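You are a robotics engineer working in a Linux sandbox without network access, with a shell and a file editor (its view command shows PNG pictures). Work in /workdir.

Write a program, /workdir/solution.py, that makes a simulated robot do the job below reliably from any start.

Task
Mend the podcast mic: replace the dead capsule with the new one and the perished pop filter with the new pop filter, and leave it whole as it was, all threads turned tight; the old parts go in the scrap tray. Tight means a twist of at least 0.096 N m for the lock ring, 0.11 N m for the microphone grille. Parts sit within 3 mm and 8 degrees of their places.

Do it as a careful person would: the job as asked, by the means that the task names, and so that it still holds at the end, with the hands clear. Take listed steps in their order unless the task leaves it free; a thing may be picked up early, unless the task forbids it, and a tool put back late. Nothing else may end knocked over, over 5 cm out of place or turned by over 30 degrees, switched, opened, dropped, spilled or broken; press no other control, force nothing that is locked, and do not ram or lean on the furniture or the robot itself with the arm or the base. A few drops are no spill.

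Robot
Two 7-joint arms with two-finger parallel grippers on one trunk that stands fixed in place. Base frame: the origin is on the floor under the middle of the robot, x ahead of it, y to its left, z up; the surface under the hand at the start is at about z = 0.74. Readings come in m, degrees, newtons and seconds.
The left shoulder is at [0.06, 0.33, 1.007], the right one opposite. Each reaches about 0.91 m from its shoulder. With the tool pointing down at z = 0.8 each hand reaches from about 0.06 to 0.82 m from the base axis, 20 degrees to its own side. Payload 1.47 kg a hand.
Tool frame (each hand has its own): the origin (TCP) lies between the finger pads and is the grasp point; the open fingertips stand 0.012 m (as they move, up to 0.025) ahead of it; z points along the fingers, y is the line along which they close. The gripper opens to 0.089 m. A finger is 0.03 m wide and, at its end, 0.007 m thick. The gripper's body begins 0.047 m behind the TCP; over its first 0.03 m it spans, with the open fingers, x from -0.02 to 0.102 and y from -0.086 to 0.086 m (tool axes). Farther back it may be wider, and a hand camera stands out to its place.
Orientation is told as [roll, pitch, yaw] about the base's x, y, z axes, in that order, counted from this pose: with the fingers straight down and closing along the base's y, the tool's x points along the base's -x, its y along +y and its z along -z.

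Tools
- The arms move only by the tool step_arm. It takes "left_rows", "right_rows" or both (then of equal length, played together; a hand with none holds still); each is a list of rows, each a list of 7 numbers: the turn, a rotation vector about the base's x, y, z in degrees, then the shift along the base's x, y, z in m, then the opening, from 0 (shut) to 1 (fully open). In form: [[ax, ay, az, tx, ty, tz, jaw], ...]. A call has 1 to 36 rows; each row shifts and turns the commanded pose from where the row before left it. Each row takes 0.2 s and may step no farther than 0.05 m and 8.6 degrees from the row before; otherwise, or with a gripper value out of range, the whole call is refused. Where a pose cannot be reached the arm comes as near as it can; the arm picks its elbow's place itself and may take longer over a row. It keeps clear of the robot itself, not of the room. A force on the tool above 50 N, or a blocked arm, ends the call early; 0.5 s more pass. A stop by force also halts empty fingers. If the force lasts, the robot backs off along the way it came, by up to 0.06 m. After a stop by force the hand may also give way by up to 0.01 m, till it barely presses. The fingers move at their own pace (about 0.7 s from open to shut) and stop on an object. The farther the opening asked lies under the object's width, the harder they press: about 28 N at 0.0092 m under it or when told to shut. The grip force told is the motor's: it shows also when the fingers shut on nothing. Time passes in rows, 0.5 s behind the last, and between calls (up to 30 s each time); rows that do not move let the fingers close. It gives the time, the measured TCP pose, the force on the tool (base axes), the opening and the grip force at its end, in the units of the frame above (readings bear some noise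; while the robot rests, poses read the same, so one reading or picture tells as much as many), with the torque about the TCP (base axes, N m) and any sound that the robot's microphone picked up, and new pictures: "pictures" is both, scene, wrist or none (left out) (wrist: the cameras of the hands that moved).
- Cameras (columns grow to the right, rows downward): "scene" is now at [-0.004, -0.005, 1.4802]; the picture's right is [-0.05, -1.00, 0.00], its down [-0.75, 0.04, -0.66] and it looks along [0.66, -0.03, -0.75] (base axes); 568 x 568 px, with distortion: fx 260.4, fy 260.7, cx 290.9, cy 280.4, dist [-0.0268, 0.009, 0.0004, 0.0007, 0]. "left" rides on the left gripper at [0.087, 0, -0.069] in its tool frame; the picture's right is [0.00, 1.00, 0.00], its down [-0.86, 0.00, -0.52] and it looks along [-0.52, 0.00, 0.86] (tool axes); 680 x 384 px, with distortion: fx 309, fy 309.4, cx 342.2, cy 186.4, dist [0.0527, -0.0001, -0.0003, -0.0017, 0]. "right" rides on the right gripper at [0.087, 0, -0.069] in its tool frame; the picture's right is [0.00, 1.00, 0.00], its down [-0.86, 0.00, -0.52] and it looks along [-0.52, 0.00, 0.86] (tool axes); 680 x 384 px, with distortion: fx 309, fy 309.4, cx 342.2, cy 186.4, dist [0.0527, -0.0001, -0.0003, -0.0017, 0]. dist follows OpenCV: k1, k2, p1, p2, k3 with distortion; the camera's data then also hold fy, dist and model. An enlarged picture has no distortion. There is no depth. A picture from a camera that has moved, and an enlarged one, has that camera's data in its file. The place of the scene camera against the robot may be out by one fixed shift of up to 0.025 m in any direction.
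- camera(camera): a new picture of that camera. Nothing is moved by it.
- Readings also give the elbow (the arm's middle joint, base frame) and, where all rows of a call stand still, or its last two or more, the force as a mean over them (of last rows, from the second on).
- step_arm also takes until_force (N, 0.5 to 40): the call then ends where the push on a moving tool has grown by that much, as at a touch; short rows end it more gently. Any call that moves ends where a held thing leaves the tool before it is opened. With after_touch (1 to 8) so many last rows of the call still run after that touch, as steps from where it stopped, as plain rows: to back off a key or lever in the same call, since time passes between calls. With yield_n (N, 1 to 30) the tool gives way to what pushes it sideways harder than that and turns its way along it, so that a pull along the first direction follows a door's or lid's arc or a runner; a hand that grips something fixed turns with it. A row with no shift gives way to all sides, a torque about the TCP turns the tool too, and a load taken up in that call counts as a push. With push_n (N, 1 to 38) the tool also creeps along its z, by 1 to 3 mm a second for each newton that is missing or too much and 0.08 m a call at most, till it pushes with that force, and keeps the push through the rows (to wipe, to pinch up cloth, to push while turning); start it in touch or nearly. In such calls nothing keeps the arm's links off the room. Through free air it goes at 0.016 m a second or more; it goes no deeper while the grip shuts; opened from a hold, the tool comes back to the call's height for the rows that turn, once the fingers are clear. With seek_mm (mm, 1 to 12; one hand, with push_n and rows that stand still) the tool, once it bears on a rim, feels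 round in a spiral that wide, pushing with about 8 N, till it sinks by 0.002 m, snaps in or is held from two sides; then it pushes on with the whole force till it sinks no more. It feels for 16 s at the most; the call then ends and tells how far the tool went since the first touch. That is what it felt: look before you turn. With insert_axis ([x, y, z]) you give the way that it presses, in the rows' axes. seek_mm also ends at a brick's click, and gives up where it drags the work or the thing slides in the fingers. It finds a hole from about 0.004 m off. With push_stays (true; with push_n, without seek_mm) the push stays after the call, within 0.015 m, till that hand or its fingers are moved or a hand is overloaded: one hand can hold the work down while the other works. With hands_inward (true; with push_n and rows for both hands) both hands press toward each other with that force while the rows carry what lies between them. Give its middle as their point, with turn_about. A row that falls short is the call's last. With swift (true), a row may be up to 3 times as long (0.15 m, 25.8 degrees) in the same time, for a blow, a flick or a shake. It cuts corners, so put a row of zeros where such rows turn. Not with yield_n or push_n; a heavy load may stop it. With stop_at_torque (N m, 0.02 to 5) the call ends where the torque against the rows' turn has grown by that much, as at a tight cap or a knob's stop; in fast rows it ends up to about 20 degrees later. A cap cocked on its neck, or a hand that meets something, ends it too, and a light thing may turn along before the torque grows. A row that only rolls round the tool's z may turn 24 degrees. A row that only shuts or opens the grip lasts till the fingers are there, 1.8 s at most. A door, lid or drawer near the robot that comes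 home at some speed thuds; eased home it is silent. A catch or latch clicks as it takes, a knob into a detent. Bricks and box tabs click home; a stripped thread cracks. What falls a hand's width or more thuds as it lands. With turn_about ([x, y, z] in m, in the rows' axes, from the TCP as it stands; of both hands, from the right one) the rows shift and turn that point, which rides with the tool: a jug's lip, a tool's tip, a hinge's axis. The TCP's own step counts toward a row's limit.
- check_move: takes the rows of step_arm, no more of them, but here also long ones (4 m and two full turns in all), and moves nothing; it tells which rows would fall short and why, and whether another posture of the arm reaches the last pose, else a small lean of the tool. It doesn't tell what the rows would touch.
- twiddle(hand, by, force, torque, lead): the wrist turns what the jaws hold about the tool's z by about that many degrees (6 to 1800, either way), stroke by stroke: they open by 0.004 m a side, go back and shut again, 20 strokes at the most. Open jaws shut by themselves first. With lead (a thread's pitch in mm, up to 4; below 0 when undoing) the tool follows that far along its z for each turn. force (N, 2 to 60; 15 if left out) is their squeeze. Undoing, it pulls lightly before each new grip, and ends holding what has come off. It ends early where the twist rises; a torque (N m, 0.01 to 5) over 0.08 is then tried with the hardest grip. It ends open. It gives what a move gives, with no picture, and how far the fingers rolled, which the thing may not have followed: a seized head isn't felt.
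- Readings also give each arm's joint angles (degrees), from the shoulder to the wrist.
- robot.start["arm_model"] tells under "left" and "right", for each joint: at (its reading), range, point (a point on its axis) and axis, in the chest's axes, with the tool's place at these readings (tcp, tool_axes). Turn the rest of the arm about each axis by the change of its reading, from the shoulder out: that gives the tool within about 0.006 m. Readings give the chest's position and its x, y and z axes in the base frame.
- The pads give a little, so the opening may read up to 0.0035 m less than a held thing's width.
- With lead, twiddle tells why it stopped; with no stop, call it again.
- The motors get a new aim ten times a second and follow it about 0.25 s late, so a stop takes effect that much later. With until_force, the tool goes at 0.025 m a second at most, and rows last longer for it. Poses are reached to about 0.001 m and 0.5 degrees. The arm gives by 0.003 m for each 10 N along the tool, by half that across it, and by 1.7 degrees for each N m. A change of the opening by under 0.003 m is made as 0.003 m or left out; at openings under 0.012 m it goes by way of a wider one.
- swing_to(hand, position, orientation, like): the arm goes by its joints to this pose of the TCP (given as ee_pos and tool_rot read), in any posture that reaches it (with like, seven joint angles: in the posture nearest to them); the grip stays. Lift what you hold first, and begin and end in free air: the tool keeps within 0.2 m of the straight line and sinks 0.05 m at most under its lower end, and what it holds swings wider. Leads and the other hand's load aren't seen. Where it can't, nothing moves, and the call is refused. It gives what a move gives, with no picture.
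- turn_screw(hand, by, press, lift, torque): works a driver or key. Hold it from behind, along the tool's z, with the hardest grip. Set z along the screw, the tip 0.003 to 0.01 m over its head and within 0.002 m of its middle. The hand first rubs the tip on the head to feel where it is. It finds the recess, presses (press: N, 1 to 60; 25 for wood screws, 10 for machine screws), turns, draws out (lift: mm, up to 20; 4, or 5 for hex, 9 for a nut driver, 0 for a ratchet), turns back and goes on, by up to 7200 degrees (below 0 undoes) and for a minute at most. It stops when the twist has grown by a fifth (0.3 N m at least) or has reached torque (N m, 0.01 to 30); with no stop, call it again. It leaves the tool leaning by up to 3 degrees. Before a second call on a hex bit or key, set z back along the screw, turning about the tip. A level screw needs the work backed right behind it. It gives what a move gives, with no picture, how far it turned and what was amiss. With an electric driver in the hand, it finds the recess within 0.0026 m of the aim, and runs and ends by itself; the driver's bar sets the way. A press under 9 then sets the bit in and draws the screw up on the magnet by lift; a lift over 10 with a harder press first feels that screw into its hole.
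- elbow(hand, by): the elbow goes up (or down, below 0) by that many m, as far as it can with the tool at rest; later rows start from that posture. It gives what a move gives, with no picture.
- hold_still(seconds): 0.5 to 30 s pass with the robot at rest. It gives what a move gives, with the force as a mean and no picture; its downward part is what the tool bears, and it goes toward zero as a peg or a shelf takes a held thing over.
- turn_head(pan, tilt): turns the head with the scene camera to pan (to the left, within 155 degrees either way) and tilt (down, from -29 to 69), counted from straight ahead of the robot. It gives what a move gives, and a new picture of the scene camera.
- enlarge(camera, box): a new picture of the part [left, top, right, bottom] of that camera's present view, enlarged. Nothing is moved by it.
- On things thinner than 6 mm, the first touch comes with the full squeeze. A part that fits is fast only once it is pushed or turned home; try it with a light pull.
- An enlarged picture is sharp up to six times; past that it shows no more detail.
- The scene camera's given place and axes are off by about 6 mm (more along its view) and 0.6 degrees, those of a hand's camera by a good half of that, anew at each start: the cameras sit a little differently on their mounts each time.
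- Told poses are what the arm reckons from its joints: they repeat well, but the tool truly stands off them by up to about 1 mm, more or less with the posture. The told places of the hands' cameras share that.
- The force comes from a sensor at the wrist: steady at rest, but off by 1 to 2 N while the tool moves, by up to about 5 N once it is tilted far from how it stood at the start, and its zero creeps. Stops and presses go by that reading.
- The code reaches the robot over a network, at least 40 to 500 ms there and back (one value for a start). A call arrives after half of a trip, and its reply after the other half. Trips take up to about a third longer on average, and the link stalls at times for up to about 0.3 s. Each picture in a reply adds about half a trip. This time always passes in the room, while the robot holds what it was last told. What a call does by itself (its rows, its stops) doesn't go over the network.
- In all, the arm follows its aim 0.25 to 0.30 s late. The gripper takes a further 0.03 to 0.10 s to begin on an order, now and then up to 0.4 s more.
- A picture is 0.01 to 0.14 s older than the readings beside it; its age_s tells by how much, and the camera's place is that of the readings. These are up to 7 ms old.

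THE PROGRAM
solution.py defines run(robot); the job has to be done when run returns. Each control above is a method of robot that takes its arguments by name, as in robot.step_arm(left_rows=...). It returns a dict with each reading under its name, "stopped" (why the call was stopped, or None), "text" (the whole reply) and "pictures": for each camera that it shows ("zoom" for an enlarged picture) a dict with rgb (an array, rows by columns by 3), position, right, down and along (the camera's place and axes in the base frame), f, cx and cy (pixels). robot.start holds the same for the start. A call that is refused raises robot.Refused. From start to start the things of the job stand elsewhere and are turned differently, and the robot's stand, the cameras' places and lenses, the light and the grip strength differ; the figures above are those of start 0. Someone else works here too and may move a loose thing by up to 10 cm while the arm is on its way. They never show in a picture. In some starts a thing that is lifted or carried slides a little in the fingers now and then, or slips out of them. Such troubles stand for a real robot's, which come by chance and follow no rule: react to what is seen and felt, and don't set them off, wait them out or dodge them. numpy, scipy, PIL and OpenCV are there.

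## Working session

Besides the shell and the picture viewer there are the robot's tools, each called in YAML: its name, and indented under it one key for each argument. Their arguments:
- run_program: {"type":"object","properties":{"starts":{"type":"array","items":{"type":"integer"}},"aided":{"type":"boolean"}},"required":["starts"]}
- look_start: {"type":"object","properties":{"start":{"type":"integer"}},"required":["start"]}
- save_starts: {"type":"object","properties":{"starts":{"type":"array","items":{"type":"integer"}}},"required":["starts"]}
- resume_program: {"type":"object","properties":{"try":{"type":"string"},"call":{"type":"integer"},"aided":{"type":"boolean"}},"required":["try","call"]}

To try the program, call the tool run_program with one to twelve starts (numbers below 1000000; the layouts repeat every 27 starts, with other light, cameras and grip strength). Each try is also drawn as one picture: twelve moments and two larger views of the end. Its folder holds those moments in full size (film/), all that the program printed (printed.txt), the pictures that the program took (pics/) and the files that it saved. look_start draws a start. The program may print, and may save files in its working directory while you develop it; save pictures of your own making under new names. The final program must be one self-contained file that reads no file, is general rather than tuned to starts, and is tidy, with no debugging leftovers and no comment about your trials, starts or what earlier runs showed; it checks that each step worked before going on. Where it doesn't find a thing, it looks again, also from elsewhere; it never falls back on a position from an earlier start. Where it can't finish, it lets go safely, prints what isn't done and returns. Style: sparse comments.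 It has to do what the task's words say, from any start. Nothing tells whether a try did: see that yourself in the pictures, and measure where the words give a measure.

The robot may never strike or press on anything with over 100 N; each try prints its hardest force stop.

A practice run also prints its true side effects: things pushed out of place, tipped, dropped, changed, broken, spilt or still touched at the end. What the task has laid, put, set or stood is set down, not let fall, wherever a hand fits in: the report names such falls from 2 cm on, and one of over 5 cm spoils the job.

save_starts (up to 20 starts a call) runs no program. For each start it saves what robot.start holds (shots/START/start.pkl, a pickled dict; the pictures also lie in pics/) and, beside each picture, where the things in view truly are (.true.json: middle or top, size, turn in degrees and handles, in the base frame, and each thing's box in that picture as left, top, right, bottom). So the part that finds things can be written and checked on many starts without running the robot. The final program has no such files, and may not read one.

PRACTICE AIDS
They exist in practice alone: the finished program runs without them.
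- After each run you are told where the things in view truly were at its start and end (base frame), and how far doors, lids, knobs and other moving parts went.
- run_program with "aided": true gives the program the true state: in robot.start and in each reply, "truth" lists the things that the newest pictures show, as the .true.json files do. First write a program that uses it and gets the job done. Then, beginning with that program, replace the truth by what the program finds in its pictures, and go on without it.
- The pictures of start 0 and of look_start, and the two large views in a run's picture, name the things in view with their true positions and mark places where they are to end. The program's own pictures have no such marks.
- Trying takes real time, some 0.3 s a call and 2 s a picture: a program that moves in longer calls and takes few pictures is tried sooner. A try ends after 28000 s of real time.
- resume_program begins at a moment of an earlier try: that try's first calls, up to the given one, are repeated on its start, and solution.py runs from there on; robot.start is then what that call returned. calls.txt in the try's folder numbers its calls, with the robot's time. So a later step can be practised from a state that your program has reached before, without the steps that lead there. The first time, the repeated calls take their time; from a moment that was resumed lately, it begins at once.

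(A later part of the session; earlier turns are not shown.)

```bash
cd /workdir/dev; sed -n 280,310p p4_job.py; cat p1_base.py shapes.py p3_hand.py
```

```text
        if part.near is not None:
            found.sort(key=lambda spot: norm(spot[1] - part.near) - spot[0])
        for _, xy in found[:4]:
            part.body = Body(part.shape, at(xy, TABLE))
            if self.sight(hand, part, 0.015, known=False):
                return True
        part.body = None
        return False

    def find(self, hand, part):
        """Search for a part that is not where it was last seen: from here, then from all over the table."""
        if part.body:
            part.near = part.body.middle[:2]
            if self.spot(hand, part):
                return
        lookouts = [self.mic + offset for offset in ((-0.08, -0.25), (-0.12, 0), (-0.08, 0.25), (0.03, -0.12))]
        for lookout in [part.near] * (part.near is not None) + lookouts:
            hand = self.left if lookout[1] > 0.1 else self.right if lookout[1] < -0.1 else hand
            self.travel(hand, hand.within_reach(at(lookout, 1.0)), hand.yaw_at(lookout))
            if self.spot(hand, part):
                return
        raise Trouble(f"the {part.name} is not in view")

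    def close_on(self, hand, part):
        hand.jaws(part.squeeze)
        if hand.gap > part.width + 0.0015:
            hand.jaws(part.squeeze)
        widest = part.width if part.body is None or part.body.posture == "upright" else 2 * part.shape.radius
        if not part.width - 0.0045 < hand.gap < widest + 0.004:
            raise Trouble(f"the fingers did not get hold of the {part.name}")

"""Mend the podcast mic: strip it, scrap the old capsule and pop filter, rebuild it with the new ones."""
from dataclasses import dataclass

import cv2
import numpy as np
from scipy import ndimage
from scipy.optimize import least_squares
from scipy.spatial import ConvexHull
from scipy.spatial.transform import Rotation

TABLE = 0.74
BOARD = TABLE + 0.006
TRAY_FLOOR, TRAY_RIM = TABLE + 0.004, TABLE + 0.025
FULL_OPENING = 0.089
SHOULDER = {"left": np.array([0.06, 0.33, 1.007]), "right": np.array([0.06, -0.33, 1.007])}
UP = np.array([0.0, 0.0, 1.0])
LEVEL = np.eye(3)[:2]
GRID_STEP = 0.003
GRID = np.stack(np.meshgrid(np.arange(0.27, 0.90, GRID_STEP), np.arange(-0.63, 0.63, GRID_STEP), indexing="ij"), -1)
BLACK = 12
TRAY_SIZE = np.array([0.15, 0.12])
TRAY_COLOUR = (1.1, 0.1, -0.65)
AHEAD, BACK = 25.0, -60.0  # the farthest the hand can lean close over the table


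class Trouble(Exception):
    """A step that cannot be done."""


def norm(v):
    return float(np.linalg.norm(v))


def at(xy, z):
    return np.array([xy[0], xy[1], z], float)


def heading(degrees):
    return np.array([np.cos(np.radians(degrees)), np.sin(np.radians(degrees)), 0.0])


def bearing(direction):
    return float(np.degrees(np.arctan2(direction[1], direction[0])))


def wrapped(degrees):
    return (degrees + 180.0) % 360.0 - 180.0


def tool_axes(yaw, lean=0.0, roll=0.0):
    """Fingers down, the camera behind them as seen along yaw; lean points them ahead."""
    return Rotation.from_euler("xyz", [roll, -lean, yaw], degrees=True).as_matrix() @ np.diag([-1.0, 1.0, -1.0])


def fingertip(gap):
    """How far the fingertips stand ahead of the TCP."""
    return np.sqrt(0.055**2 - (gap / 2 - 0.009) ** 2) - 0.030


def finger_points(gap, side):
    """Points round one finger, in the tool's axes."""
    tip = fingertip(gap)
    return np.array([(x, side * (gap / 2 + thickness), z)
                     for z in np.linspace(tip, -0.047, 6) for x in (-0.016, 0, 0.016)
                     for thickness in (0, 0.008 + 0.45 * (tip - z))])


def gripper_points(gap):
    """Points round the fingers, the gripper's body and the wrist, in the tool's axes."""
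    body = [(x, y, z) for x in np.linspace(-0.02, 0.102, 6) for y in np.linspace(-0.086, 0.086, 9)
            for z in (-0.047, -0.077) if x < 0.03 or abs(y) < 0.05]
    rings = [(0.05, -0.07), (0.05, -0.1), (0.05, -0.14), (0.05, -0.18), (0.06, -0.25), (0.12, -0.25)]
    wrist = [at(radius * heading(angle), z) for angle in range(0, 360, 20) for radius, z in rings]
    return np.vstack([finger_points(gap, -1), finger_points(gap, 1), body, wrist])


STAND = Shape((0, 0), (65.5, 0), (65.8, 9.9), (0, 14))
NECK = Shape((0, 0), (14.5, 0), (14.5, 58), (23.6, 86), (0, 86))
HEAD = Shape((11, -9), (23.6, 0), (19.4, 0), (19.3, 6.8), (18.3, 8), (14, 8), (13.9, 23.6), (13, 24.3), (11, 24.1))
FOAM = Shape((0, 48), (23.5, 44), (23.5, 0), (27.4, 0), (28.8, 3.8), (28.9, 39.3), (26.4, 48.6), (21.6, 53), (12, 56),
             (0, 57))
GRILLE = Shape((0, 60), (19.8, 58), (19.8, 0), (23.2, 0), (23.2, 12), (22.8, 12.1), (22.8, 56), (21.3, 62), (17.5, 65),
               (8, 66.7), (0, 67), blur=0.001)
FILTER = Shape((0, 13), (14.1, 13), (14.1, 0), (17.9, 0), (18, 16.9), (16.8, 18), (0, 18))
LOCK = Shape((14.6, 0), (17.3, 0), (17.5, 20.4), (16.6, 21.2), (11.1, 21.1), (11.2, 17.9), (14.6, 17.9))
DAMPER = Shape((10.9, 0), (13.7, 0), (13.8, 8.4), (13.1, 9), (10.9, 9))
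CAP = Shape((0, 7.5), (10.7, 7.5), (10.7, 0), (13.4, 0), (13.5, 9.5), (12.3, 10.6), (0, 10.6))
CAPSULE = Shape((0, 0), (9.2, 0), (10.4, 1.2), (10.4, 14.2), (13.7, 14.2), (13.8, 16.3), (10.5, 16.6), (10.5, 36.3),
                (8.8, 37.7), (8.3, 37.7), (8.3, 37.6), (0, 37.6), lying=99)


@dataclass(eq=False)
class Part:
    name: str
    shape: Shape
    colour: tuple      # log of red by green, of blue by green and of brightness, less the mat's
    seat: float        # height of its underside on the mic
    hold: float        # how far above its underside the TCP grips it
    width: float       # where it is gripped
    squeeze: float     # the opening asked for
    pitch: float = 0.0
    body: Body = None  # where it was last seen, when off the mic
    near: tuple = None  # where to look first, when it has gone missing
    upset: bool = False  # whether it may have fallen over

    @property
    def soft(self):
        return self.shape in (FOAM, FILTER)

    @property
    def wide(self):
        return 2 * self.shape.radius + 0.016

    def grip(self, body, yaw, lean):
        """Where the TCP goes to grip it as it rests; a tipped part so that the fingers allow tipping it on."""
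        lowest = body.bottom + 0.001 - (finger_points(self.width, 1) @ tool_axes(yaw, lean)[2]).min()
        tcp = body.foot + self.hold * body.axis
        if body.posture == "upright":
            return at(tcp - 0.02 * np.sin(np.radians(lean)) * heading(yaw), max(lowest, tcp[2]))
        if body.posture == "lying":
            return at(tcp - 0.012 * (lean == 0) * body.axis, max(lowest, body.middle[2] + 0.008))
        return at(body.middle + 0.012 * (lean == BACK) * heading(yaw), lowest)


def parts():
    return (Part("foam windshield", FOAM, (0.33, -1.1, -0.25), 0.846, 0.028, 0.0554, 0.0554),
            Part("grille", GRILLE, (0.08, 0.05, -0.2), 0.826, 0.047, 0.045, 0.039, pitch=0.001),
            Part("perished pop filter", FILTER, (0.3, -0.28, -0.5), 0.865, 0.029, 0.035, 0.0346),
            Part("resonator cap", CAP, (0.09, 0.03, 0.35), 0.8663, 0.0262, 0.0265, 0.021),
            Part("lock ring", LOCK, (0.08, 0.04, -0.35), 0.844, 0.0265, 0.034, 0.028, pitch=0.00125),
            Part("damping ring", DAMPER, (-0.5, -0.39, -0.6), 0.8526, 0.0265, 0.0273, 0.022),
            Part("dead capsule", CAPSULE, (0.13, 0.03, -0.85), 0.836, 0.044, 0.0208, 0.014),
            Part("new capsule", CAPSULE, (0.47, -1.0, -0.7), 0.836, 0.044, 0.0208, 0.014),
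            Part("new pop filter", FILTER, (-0.36, 0.45, -0.5), 0.865, 0.029, 0.035, 0.0346))


class Hand:
    """One arm. It keeps track of the commanded pose, from which the rows are counted."""

    def __init__(self, robot, side):
        self.robot, self.side = robot, side
        self.sign = 1 if side == "left" else -1
        self.reply = {**robot.start, **robot.camera(camera=side)}
        self.lens = self.reply["pictures"][side]
        self.mount = ((self.lens["position"] - self.position) @ self.axes,
                      self.axes.T @ np.column_stack([self.lens[k] for k in ("right", "down", "along")]))
        self.opening = self.gap
        self.correction = np.zeros(5)
        self.mat = None
        self.load = self.held = self.slipped_at = None
        self.resting = False
        self.take_bearings()

    def read(self, name):
        return np.array(self.reply[f"{self.side}_{name}"], float)

    @property
    def position(self):
        return self.read("ee_pos")

    @property
    def axes(self):
        roll, pitch, yaw = self.read("tool_rot")
        return tool_axes(yaw, -pitch, roll)

    @property
    def gap(self):
        return float(self.read("finger_gap"))

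    def take_bearings(self):
        _, pitch, yaw = self.read("tool_rot")
        self.aim, self.aim_axes, self.readings = self.position, self.axes, 1
        self.yaw, self.lean = self.nearest_yaw(yaw, self.aim, 360), -float(np.round(pitch))

    def azimuth(self, point):
        return bearing(point[:2] - SHOULDER[self.side][:2])

    def yaw_at(self, point, turn=0.0):
        """The yaw that lies `turn` degrees (0 to 310) from the near end of the wrist's range."""
        return self.azimuth(point) + self.sign * (turn + 15)

    def nearest_yaw(self, yaw, point, period=180):
        first = self.yaw_at(point, -25)
        return first + self.sign * (self.sign * (yaw - first) % period)

    def spare_reach(self, point, yaw=0.0, lean=0.0):
        z = tool_axes(yaw, lean)[:, 2]
        to_flange = point - 0.247 * z - SHOULDER[self.side]
        along = to_flange @ z
        return 0.641 - np.hypot(along, np.sqrt((to_flange**2).sum(-1) - along**2) - 0.076)

    def within_reach(self, point, yaw=0.0, lean=0.0):
        while self.spare_reach(point, yaw, lean) < 0:
            point = point - 0.004 * heading(self.azimuth(point))
        return point

    def take(self, part, body):
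        """Note that the fingers hold this part, which is now there."""
        self.load, self.slipped_at = part, self.position
        self.held = Body(body.shape, (body.foot - self.position) @ self.axes, body.axis @ self.axes)

    def lose(self):
        part, self.load = self.load, None
        part.near, part.upset = self.slipped_at[:2], True
        raise Trouble(f"the {part.name} slipped out of the fingers")

    @property
    def carried(self):
        return Body(self.held.shape, self.position + self.axes @ self.held.foot, self.axes @ self.held.axis)

    @property
    def hang(self):
        """How far the fingers and what they hold reach below the TCP."""
        return max(0.025, self.position[2] - self.carried.bottom) if self.load else 0.025

    @property
    def setting_lean(self):
        """The lean at which the held part is upright, or else as much nearer to that as it can rest."""
        leans = wrapped(bearing(-self.held.axis[[2, 0]]) + np.array([0, 90, -90, 180]))
        lean = next(lean for lean in leans if BACK - 18 < lean < AHEAD + 8)
        return float(np.clip(5 * round(lean / 5), BACK, AHEAD))

    @property
    def low(self):
        """The height of the TCP below which it might meet a part standing on the table."""
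        return TABLE + GRILLE.height + 0.005 + self.hang

    def call(self, control, **arguments):
        self.reply = {**self.reply, **getattr(self.robot, control)(**arguments)}
        return self.reply["stopped"]

    def play(self, rows, **options):
        for first in range(0, len(rows), 36):
            part = [[float(v) for v in row] for row in rows[first:first + 36]]
            if self.call("step_arm", **{f"{self.side}_rows": part}, **options):
                break
        return self.reply["stopped"]

    def row(self, turn=(0, 0, 0), shift=(0, 0, 0)):
        return [*turn, *shift, min(1.0, max(0.0, self.opening / FULL_OPENING))]

    def turn_to(self, axes):
        turn = Rotation.from_matrix(axes @ self.aim_axes.T).as_rotvec(degrees=True)
        self.aim_axes = axes
        return turn

    def rows_to(self, point, yaw, lean, step, roll):
        only_roll = abs(lean) + abs(self.lean) < 0.01 and norm(point - self.aim) < 0.003
        angle = np.hypot(yaw - self.yaw, lean - self.lean)
        count = int(max(1, np.ceil(norm(point - self.aim) / step), np.ceil(angle / (roll if only_roll else 8))))
        rows, origin = [], self.aim
        for share in np.arange(1, count + 1) / count:
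            shift = np.round(origin + share * (point - origin) - self.aim, 4)  # rows count in tenths of a mm
            axes = tool_axes(self.yaw + share * (yaw - self.yaw), self.lean + share * (lean - self.lean))
            rows.append(self.row(self.turn_to(axes), shift))
            self.aim = self.aim + shift
        self.yaw, self.lean = yaw, lean
        return rows

    def trim(self):
        """Rows that take out what the orientation has drifted."""
        turn = self.turn_to(tool_axes(self.yaw, self.lean))
        count = int(np.ceil(norm(turn) / 8)) if norm(turn) > 0.005 else 0
        return [self.row(turn / max(count, 1))] * count

    def move(self, point=None, yaw=None, lean=None, step=0.035, roll=23.5, settle=0, **options):
        """Go straight to a pose; tells why it stopped, if it did."""
        pose = [now if new is None else new for new, now in ((point, self.aim), (yaw, self.yaw), (lean, self.lean))]
        for _ in range(6):
            stopped = self.play(self.trim() + self.rows_to(*pose, step, roll) + [self.row()] * settle, **options)
            if stopped or norm(self.position - self.aim) > 0.005:
                self.restart()
            loosened = "left the tool" in str(stopped)  # a light grip can set this off and yet hold
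            if loosened:
                self.slipped_at = self.position
            if self.load and not self.load.soft and self.gap < self.load.width - 0.004:
                self.lose()
            if not loosened:
                break
        return stopped

    def restart(self):
        """After a stop the rows count from where the tool is."""
        self.yaw += wrapped(self.read("tool_rot")[2] - self.yaw)
        self.aim, self.aim_axes, self.readings = self.position, self.axes, 0
        if abs(self.lean + self.read("tool_rot")[1]) > 6:
            self.lean = -float(self.read("tool_rot")[1])

    def go(self, goal=None, **how):
        """A move through free air that has to arrive."""
        goal = np.array(self.aim if goal is None else goal, float)
        stopped = self.move(goal, **how)
        if not stopped and norm(self.position - goal) > 0.005:
            stopped = self.move(goal, **how)
        if stopped or norm(self.position - goal) > 0.005:
            raise Trouble(f"the {self.side} hand did not get to {np.round(goal, 3)}")
        drift = Rotation.from_matrix(self.axes @ self.aim_axes.T).as_rotvec() * [1, 1, 0]
        if norm(self.position - self.aim) > 0.0015 or norm(drift) > 0.009:
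            self.readings = 0
        self.readings += 1
        gain = max(0.12, 1 / (self.readings + 0.3))
        self.aim = self.aim + gain * (self.position - self.aim)
        self.aim_axes = Rotation.from_rotvec(gain * drift).as_matrix() @ self.aim_axes

    def raise_elbow(self):
        """Rolling the wrist swings the elbow aside, in the end up to a joint's limit."""
        if abs((self.read("elbow") - SHOULDER[self.side]) @ heading(self.azimuth(self.aim) + 90)) > 0.08:
            self.call("elbow", hand=self.side, by=0.3)
            self.restart()

    def lower(self, z, force, xy=None, step=0.005):
        """Go down to z by feel; tells whether something was touched."""
        return bool(self.move(at(self.aim if xy is None else xy, z), step=step, until_force=force))

    def jaws(self, opening, settle=0):
        self.opening = opening
        self.play([self.row()] * (1 + settle))

    def view(self, picture):
        return View(self.reply["pictures"][picture], self.position, self.axes, self.gap, self.mount, self.correction)

    def look(self):
        self.call("camera", camera=self.side)
        return self.view(self.side)

    def zoom(self, point, radius):
        """An enlarged picture of what lies within radius of a point."""
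        lens = self.lens
        height, width = lens["rgb"].shape[:2]
        x, y, z = ((point - self.position) @ self.axes - self.mount[0] - self.correction[:3]) @ self.mount[1]
        middle = np.array([lens["cx"], lens["cy"]]) + lens["f"] * np.array([x, y]) / max(z, 0.03)
        half = np.clip(lens["f"] * radius / max(z, 0.03), 32, height / 2) * np.array([width / height, 1])
        middle = np.clip(middle, half, [width, height] - half)
        self.call("enlarge", camera=self.side, box=[int(v) for v in (*(middle - half), *(middle + half))])
        return self.view("zoom")
```

```bash
cd /workdir/dev; cat p2_vision.py
```

```text
class Shape:
    """A round body, given by its cross-section: (radius, height) in mm, anticlockwise."""

    CELL = 0.00025

    def __init__(self, *corners, blur=0.0002, lying=90):
        self.corners = np.array(corners, float) / 1000
        self.radius, self.height = self.corners.max(0)
        self.blur, self.lying = blur, lying
        sides = np.roll(self.corners, -1, 0) - self.corners
        self.normals = sides[:, ::-1] * [1, -1] / np.linalg.norm(sides, axis=1, keepdims=True)
        section = np.zeros((int(self.height / self.CELL) + 4, int(self.radius / self.CELL) + 4), np.uint8)
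        cv2.fillPoly(section, [np.round(self.corners / self.CELL).astype(np.int32) + [0, 1]], 1)
        self.section = cv2.erode(section, np.ones((3, 3), np.uint8)) > 0

    def holds(self, points):
        """Which points, given in the body's own axes, lie inside it."""
        rows, columns = self.section.shape
        r = np.round(np.hypot(points[..., 0], points[..., 1]) / self.CELL).astype(int)
        z = np.round(points[..., 2] / self.CELL).astype(int) + 1
        return self.section[np.clip(z, 0, rows - 1), np.minimum(r, columns - 1)]

    def edges(self, eye, spacing):
        """Points and tangents of the rims and outlines that face the eye."""
        points, tangents = [], []
        distance, facing = np.hypot(*eye[:2]), np.arctan2(eye[1], eye[0])
        for i, (r, z) in enumerate(self.corners):
            before, after = self.normals[i - 1], self.normals[i]
            r2, z2 = self.corners[(i + 1) % len(self.corners)]
            if r > 0:
                angles = np.arange(0, 2 * np.pi, spacing / r)
                seen = [n[0] * (distance * np.cos(angles - facing) - r) + n[1] * (eye[2] - z) > 0
                        for n in (before, after)]
                crease = before @ after < (0.8 if max(abs(before[0]), abs(after[0])) > 0.97 else 0.5)
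                angles = angles[seen[0] | seen[1] if crease else seen[0] ^ seen[1]]
                points += [(r * np.cos(a), r * np.sin(a), z) for a in angles]
                tangents += [(-np.sin(a), np.cos(a), 0) for a in angles]
            grazing = (r - after[1] * (eye[2] - z) / after[0]) / distance if after[0] > 0.05 else 2
            if abs(grazing) < 1 and r + r2 > 0:
                count = int(np.hypot(r2 - r, z2 - z) / spacing + 0.5)
                for a in facing + np.arccos(grazing) * np.array([1, -1]):
                    first, last = at(r * heading(np.degrees(a)), z), at(r2 * heading(np.degrees(a)), z2)
                    points += [first + (k + 0.5) / count * (last - first) for k in range(count)]
                    tangents += [(last - first) / norm(last - first)] * count
        return np.array(points), np.array(tangents)


@dataclass
class Body:
    """A shape at a place: the middle of its underside and the direction of its axis."""
    shape: Shape
    foot: np.ndarray
    axis: np.ndarray = None

    def __post_init__(self):
        self.axis = UP if self.axis is None else self.axis / norm(self.axis)
        across = np.cross(self.axis, [0.6, 0.8, 0.0] if abs(self.axis[2]) > 0.3 else UP)
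        across /= norm(across)
        self.axes = np.column_stack([across, np.cross(self.axis, across), self.axis])

    @property
    def middle(self):
        return self.foot + self.axis * self.shape.height / 2

    @property
    def tilt(self):
        return float(np.degrees(np.arccos(np.clip(self.axis[2], -1, 1))))

    @property
    def bottom(self):
        return self.skin()[:, 2].min()

    @property
    def posture(self):
        return "upright" if self.tilt < 45 else "lying" if self.tilt < 135 else "flipped"

    @property
    def swivel(self):
        """The axes about which it can be turned as it rests, and look different."""
        return [UP] if self.posture == "lying" else []

    def holds(self, points):
        return self.shape.holds((points - self.foot) @ self.axes)

    def distance(self, points):
        """From the nearest of the points to the cylinder round it."""
        x, y, z = ((points - self.middle) @ self.axes).T
        beyond = np.maximum([np.hypot(x, y) - self.shape.radius, np.abs(z) - self.shape.height / 2], 0)
        return float(np.hypot(*beyond).min())

    def skin(self, grown=0.0, shares=(0.0,)):
        """Points all round it: on its rims, or at these shares of the way from each rim to the next."""
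        corners, angles = self.shape.corners, np.linspace(0, 2 * np.pi, 16, endpoint=False)
        sides = np.roll(corners, -1, 0) - corners
        wide = (np.linalg.norm(sides, axis=1) > 0.0025) | (shares == (0.0,))
        r, z = np.concatenate([(corners + s * sides + grown * self.shape.normals)[wide] for s in shares]).T
        local = np.stack([np.outer(r, np.cos(angles)), np.outer(r, np.sin(angles)), np.outer(z, np.ones(16))], -1)
        return self.foot + local.reshape(-1, 3) @ self.axes.T

    def shifted(self, shift):
        return Body(self.shape, self.foot + shift, self.axis)


def at_rest(shape, xy, level, axis=UP):
    """A body with its middle over xy, in the posture of rest that is nearest to this axis."""
    tilt = np.radians(min((0, shape.lying, 180), key=lambda tilt: abs(np.cos(np.radians(tilt)) - axis[2])))
    body = Body(shape, np.zeros(3), np.sin(tilt) * heading(bearing(axis)) + np.cos(tilt) * UP)
    return body.shifted(at(xy[:2] - body.middle[:2], level - body.bottom))


class View:
    """A hand camera's picture, freed of distortion, with the camera's corrected place."""

    def __init__(self, picture, tcp, tool, gap, mount, correction):
        self.tcp, self.tool, self.gap, self.mount = tcp, tool, gap, mount
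        self.focal = np.array([picture["f"], picture.get("fy", picture["f"])])
        self.centre = np.array([picture["cx"], picture["cy"]])
        self.rgb = np.ascontiguousarray(picture["rgb"])
        if picture.get("dist") is not None:
            lens = np.array([[self.focal[0], 0, self.centre[0]], [0, self.focal[1], self.centre[1]], [0, 0, 1]])
            maps = cv2.initUndistortRectifyMap(lens, np.array(picture["dist"], float), None, lens,
                                               self.rgb.shape[1::-1], cv2.CV_32FC1)
            self.rgb = cv2.remap(self.rgb, *maps, cv2.INTER_LINEAR, borderMode=cv2.BORDER_REPLICATE)
        self.log = np.log(self.rgb.astype(np.float32) + BLACK)
        red, green, blue = np.moveaxis(cv2.GaussianBlur(self.log, (0, 0), 1.0), -1, 0)
        fine, coarse = (cv2.GaussianBlur(self.log.mean(2), (0, 0), sigma) for sigma in (0.7, 3))
        grain = cv2.GaussianBlur(np.abs(fine - coarse), (0, 0), 6)
        self.colours = np.dstack([red - green, blue - green, (red + green + blue) / 3, grain])
        self.slopes = {}
        self.correct(correction)

    def correct(self, correction):
        place, axes = self.mount
        self.eye = self.tcp + self.tool @ (place + correction[:3])
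        self.axes = self.tool @ Rotation.from_rotvec([*correction[3:5], 0]).as_matrix() @ axes

    def project(self, points):
        local = (points - self.eye) @ self.axes
        return local[..., :2] / np.maximum(local[..., 2:], 1e-3) * self.focal + self.centre

    def scale(self, point):
        """Pixels per metre at a point."""
        return self.focal[0] / max((point - self.eye) @ self.axes[:, 2], 1e-3)

    def inside(self, pixels, margin=3):
        return np.all((pixels >= margin) & (pixels < np.array(self.rgb.shape[1::-1]) - margin), -1)

    def sample(self, points, hiding=()):
        """Colour and grain at the points; not a number where the fingers or these bodies are in front."""
        hidden = np.zeros(self.rgb.shape[:2], np.uint8)
        fingers = [self.tcp + finger_points(self.gap, side) @ self.tool.T for side in (-1, 1)]
        for skin in fingers + [body.skin(0.003) for body in hiding]:
            skin = skin[(skin - self.eye) @ self.axes[:, 2] > 0.02]
            if len(skin) > 2:
                cv2.fillConvexPoly(hidden, cv2.convexHull(self.project(skin).astype(np.int32)), 1)
        pixels = np.round(self.project(points))
        inside = self.inside(pixels)
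        column, row = np.moveaxis(pixels * inside[..., None], -1, 0).astype(int)
        seen = inside & (cv2.dilate(hidden, np.ones((7, 7), np.uint8))[row, column] == 0)
        return np.where(seen[..., None], self.colours[row, column], np.nan)

    def colours_of(self, body, others=()):
        points = body.skin(0.0002, (0.25, 0.5, 0.75))
        colours = self.sample(points[self.clear(points, [body, *others])])
        return colours[~np.isnan(colours[:, 0])]

    def in_fingers(self, points):
        x, y, z = np.moveaxis((points - self.tcp) @ self.tool, -1, 0)
        behind_tip = fingertip(self.gap) + 0.001 - z
        outside = np.abs(y) - self.gap / 2
        return ((behind_tip > 0) & (np.abs(x) < 0.0165 + 0.03 * (behind_tip > 0.055))
                & (outside > -0.0006) & (outside < 0.009 + 0.45 * behind_tip))

    def clear(self, points, bodies):
        """Which points are hidden neither by the bodies nor by the fingers."""
        rays = self.eye - points
        lengths = np.linalg.norm(rays, axis=1, keepdims=True)
        steps = np.r_[np.arange(0.0005, 0.02, 0.0007), np.arange(0.02, lengths.max() - 0.05, 0.0025)]
        way = points[:, None] + (rays / lengths)[:, None] * steps[:, None]
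        hidden = self.in_fingers(way)
        for body in bodies:
            if body.distance(way[::8, ::4].reshape(-1, 3)) < 0.015:
                hidden |= body.holds(way)
        return ~hidden.any(1) & self.inside(self.project(points))

    def edges(self, body, others=()):
        """The body's visible edge points, and their normals in the picture."""
        points, tangents = body.shape.edges((self.eye - body.foot) @ body.axes, body.shape.radius / 14)
        points, tangents = body.foot + points @ body.axes.T, tangents @ body.axes.T
        seen = self.clear(points, [body, *others])
        along = self.project(points[seen] + tangents[seen] * 1e-4) - self.project(points[seen])
        return points[seen], along[:, ::-1] * [1, -1] / (np.linalg.norm(along, axis=1, keepdims=True) + 1e-12)

    def slope(self, sigma, meshed):
        """The picture's colour gradients at one sharpness; for meshed things also those of its grain."""
        if (sigma, meshed) not in self.slopes:
            brightness = self.log.mean(2, keepdims=True)
            layers = [0.7 * brightness, 1.5 * (self.log - brightness)]
            if meshed:
                layers.append(3 * np.abs(brightness - cv2.GaussianBlur(brightness, (0, 0), sigma)[..., None]))
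            smooth = cv2.GaussianBlur(np.concatenate(layers, 2), (0, 0), sigma)
            down, right = np.gradient(smooth * 2.5 * sigma, axis=(0, 1))
            products = [right * right, 2 * right * down, down * down]
            self.slopes[sigma, meshed] = np.dstack([p.sum(2) for p in products])
        return self.slopes[sigma, meshed]

    def contrast(self, body, pixels, normals, blur=0.0):
        """How strong an edge with these normals is at these pixels (edge points by places)."""
        sigma = max(1.0, round(2 * max(blur, body.shape.blur) * self.scale(body.middle)) / 2)
        slope = self.slope(sigma, body.shape.blur > 0.0005)
        found = cv2.remap(slope, *np.moveaxis(pixels.astype(np.float32), -1, 0), cv2.INTER_LINEAR)
        nx, ny = normals.T[..., None]
        return np.sqrt(np.maximum(found[..., 0] * nx * nx + found[..., 1] * nx * ny + found[..., 2] * ny * ny, 0))

    def match(self, body, others, reach):
        """For each edge point, the nearest clear edge of the picture across it."""
        points, normals = self.edges(body, others)
        if len(points) < 12:
            return points[:0], normals[:0], np.zeros(0), np.zeros(0)
        scale = self.scale(body.middle)
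        count = int(max(reach * scale, 2.5) * 2) + 1
        offsets = np.arange(-count, count + 1) / 2
        pixels = self.project(points)
        strength = self.contrast(body, pixels[:, None] + normals[:, None] * offsets[:, None], normals)
        left, middle, right = strength[:, :-2], strength[:, 1:-1], strength[:, 2:]
        nearness = np.exp(-2 * (offsets[1:-1] / offsets[-1]) ** 2)
        peaks = np.sqrt(middle) * nearness * ((middle > left) & (middle >= right))
        best = np.arange(len(points)), peaks.argmax(1)
        bend = np.minimum(left[best] - 2 * middle[best] + right[best], -1e-6)
        offset = offsets[1:-1][best[1]] + np.clip((left[best] - right[best]) / bend / 4, -0.25, 0.25)
        weight = np.clip((middle[best] - 0.02) / 0.1, 0, 1) * (peaks[best] > 0)
        return points, normals, (pixels * normals).sum(1) + offset, weight

    def misfit(self, points, normals, target):
        """Distances from the matched edges, in metres at the points."""
        depth = (points - self.eye) @ self.axes[:, 2]
        return ((self.project(points) * normals).sum(1) - target) * depth / self.focal[0]

    def search(self, body, ways, reach, others=(), count=1):
        """The places, shifted along the ways, where the body's edges fall best on the picture's."""
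        points, normals = self.edges(body, others)
        if len(points) < 12:
            return [body]
        half = int(min(reach / 0.0005, 10 if len(ways) > 2 else 25))
        steps = np.linspace(-reach, reach, 2 * half + 1)
        shifts = np.stack(np.meshgrid(*[steps] * len(ways)), -1).reshape(-1, len(ways)) @ np.array(ways)
        strength = self.contrast(body, self.project(points[:, None] + shifts), normals, 0.35 * reach / half)
        score = np.minimum(strength, 0.25).mean(0)
        found = []
        while len(found) < count and score.max() > 0:
            best = shifts[score.argmax()]
            found.append(body.shifted(best))
            score[np.linalg.norm(shifts - best, axis=1) < max(0.003, 3 * reach / half)] = 0
        return found or [body]

    def locate(self, body, ways, reach, others=(), also=(), tilts=(), count=3):
        """The best fit within reach along the ways; it may also shift along `also` and tilt."""
        fits = [self.fit(b, [*ways, *also], tilts, others) for b in [body] + self.search(body, ways, reach, others, count)]
        return max(fits, key=lambda fit: fit[1] - 2 * norm(fit[0].foot - body.foot))

    def evidence(self, body, others=(), blur=0.0):
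        """How much the picture's edges stand out along the body's own, less what chance would give."""
        points, normals = self.edges(body, others)
        if len(points) < 12:
            return -np.inf
        blur = max(blur, body.shape.blur)
        step = max(1.0, blur * self.scale(body.middle))
        offsets = step * (np.array([[-5], [0], [5]]) + [-1, 0, 1]).reshape(-1, 1)
        strength = self.contrast(body, self.project(points)[:, None] + normals[:, None] * offsets, normals, blur)
        before, on, after = strength.reshape(-1, 3, 3).max(2).T
        beside = np.sqrt(before * after)
        return (np.mean((on - beside) / (on + beside + 0.03)) - 0.1) * len(points) ** 0.5

    def recognise(self, body, reach, others=()):
        """In which posture of rest, and where within reach, a body of this shape explains the picture best."""
        axes = [UP, -UP] + [heading(angle) for angle in range(0, 360, 12)]
        found = [self.search(at_rest(body.shape, body.middle, body.bottom, axis), LEVEL, reach, others, 2)
                 for axis in axes]
        lying = sorted(sum(found[2:], []), key=lambda b: -self.evidence(b, others, 0.0008))
        trials = found[0] + found[1] * (body.shape is not DAMPER) + lying[:6]
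        fits = [self.fit(b, LEVEL, b.swivel, others) for b in trials]
        return max(fits, key=lambda fit: self.evidence(fit[0], others) + 0.2 * (fit[0].posture == "upright"))

    def fit(self, body, ways=(), tilts=(), others=()):
        """Refine a body's place along the ways and about the tilt axes; gives it and the share of edges found."""
        ways, tilts = np.reshape(ways, (-1, 3)), np.reshape(tilts, (-1, 3))
        for reach in (0.002, 0.0012, 0.0007):
            points, normals, target, weight = self.match(body, others, max(reach, 1.5 * body.shape.blur))
            if weight.sum() < 8:
                return body, 0.0

            def moved(p, what):
                turn = Rotation.from_rotvec(p[len(ways):] @ tilts / body.shape.radius / 1000)
                return body.middle + turn.apply(what - body.middle) + p[:len(ways)] @ ways / 1000

            def residuals(p):
                return np.r_[self.misfit(moved(p, points), normals, target) * weight * 1000, 0.03 * p]

            p = least_squares(residuals, np.zeros(len(ways) + len(tilts)), loss="cauchy", f_scale=reach * 300).x
            near = np.exp(-(self.misfit(moved(p, points), normals, target) / (0.0004 + body.shape.blur)) ** 2)
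            foot = moved(p, body.foot)
            body = Body(body.shape, foot, moved(p, body.foot + body.axis) - foot)
        return body, float(np.mean(near * np.minimum(2 * weight, 1)))


def calibrate(views, bodies, correction):
    """The camera's mounting error (shift, and tilt against the tool's z) and the bodies' places anew."""
    for reach in (0.003, 0.002, 0.001, 0.0007):
        matches = []
        for view in views:
            view.correct(correction)
            for i, body in enumerate(bodies):
                others = [b for b in bodies if b is not body] + [Body(NECK, at(body.foot, TABLE))]
                matches.append((view, i, *view.match(body, others, reach)))

        def residuals(p):
            shifts = p[5:].reshape(-1, 2)
            found = [p[:3] / 50, p[3:5] / 15, p[5:] / 1000]
            for view, i, points, normals, target, weight in matches:
                view.correct(p[:5] / 1000)
                found.append(view.misfit(points + at(shifts[i] / 1000, 0), normals, target) * weight * 1000)
            return np.concatenate(found)

        first = np.r_[correction * 1000, np.zeros(2 * len(bodies))]
        solution = least_squares(residuals, first, loss="cauchy", f_scale=reach * 300)
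        correction, shifts = solution.x[:5] / 1000, solution.x[5:].reshape(-1, 2) / 1000
        bodies = [Body(b.shape, b.foot + at(shift, 0)) for b, shift in zip(bodies, shifts)]
    return correction, bodies


def likeness(colours, wanted):
    """0 to 1: how like the wanted colour these are. Both count from the mat's colour."""
    hue = np.array(wanted[:2])
    along = colours[..., :2] @ hue / (hue @ hue)
    aside = np.linalg.norm(colours[..., :2] - along[..., None] * hue, axis=-1) / (0.05 + 0.2 * norm(hue))
    paler = np.maximum(1 - along, (along - 1) / 2) / 0.45
    return np.nan_to_num(np.exp(-(aside**2 + paler**2 + ((colours[..., 2] - wanted[2]) / 0.7) ** 2) ** 2 / 2))


def same_hue(colour, mat, wanted):
    """Whether a colour as sampled, be it in deep shade, is the wanted one."""
    shade = (1 - BLACK / np.exp(mat[2])) / max(0.35, 1 - BLACK / np.exp(colour[2]))
    hue, wanted = shade * colour[:2] - mat[:2], np.array(wanted[:2])
    along = hue @ wanted / (wanted @ wanted)
    near = min(norm(hue - wanted), norm(colour[:2] - mat[:2] - wanted)) < 0.22
    return near or 0.25 < along < 2.5 and along * norm(wanted) > 0.82 * norm(hue)


def is_mat(colours):
    return (np.abs(colours[..., 0]) < 0.08) & (np.abs(colours[..., 1]) < 0.14) & (np.abs(colours[..., 2] + 0.2) < 0.8)


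def is_shade(colours):
    return (np.abs(colours[..., 0]) < 0.2) & (np.abs(colours[..., 1]) < 0.2) & (colours[..., 2] < -0.7)


def mat_colour(views):
    """The commonest colour in the middle of the table."""
    colours = np.vstack([view.sample(grid_at(TABLE)[80:150:2, 60:-60:2]).reshape(-1, 4) for view in views])
    colours = colours[~np.isnan(colours[:, 0])]
    if len(colours) < 200:
        raise Trouble("the table is not in view")
    trials = colours[::len(colours) // 100]
    alike = np.all(np.abs(colours - trials[:, None]) < [0.04, 0.06, 0.4, 1], -1)
    return np.median(colours[alike[alike.sum(1).argmax()]], 0) * [1, 1, 1, 0]


def grid_at(z):
    return np.dstack([GRID, np.full(GRID.shape[:2], z)])


def spots(view, mat, part, z, hiding=()):
    """Places on the level z that stand out in the part's colour and size, as (score, xy), best first."""
    like = likeness(view.sample(grid_at(z), hiding) - mat, part.colour).astype(np.float32)
    size = part.shape.radius / GRID_STEP
    score = cv2.GaussianBlur(like, (0, 0), 0.6 * size) - 1.3 * cv2.GaussianBlur(like, (0, 0), 2.5 * size)
    peaks = (score == ndimage.maximum_filter(score, int(3 * size))) & (score > 0.1)
    return sorted(zip(score[peaks], GRID[peaks]), key=lambda spot: -spot[0])


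def tray_in(view, mat, hiding=()):
    """The scrap tray as (misfit, middle, direction of its long side), or None."""
    colours = view.sample(grid_at(TABLE + 0.018), hiding) - mat
    labels, count = ndimage.label(ndimage.binary_opening(likeness(colours, TRAY_COLOUR) > 0.2, iterations=2))
    found = []
    for label in range(1, count + 1):
        cells = GRID[labels == label].astype(np.float32)
        middle, sides, angle = cv2.minAreaRect(cells)
        misfit = norm(np.sort(sides)[::-1] - TRAY_SIZE) + 0.03 * (1 - len(cells) * GRID_STEP**2 / np.prod(TRAY_SIZE))
        if misfit < 0.04:
            found.append((misfit, np.array(middle), heading(angle + 90 * (sides[1] > sides[0]))[:2]))
    return min(found, key=lambda tray: tray[0], default=None)
```

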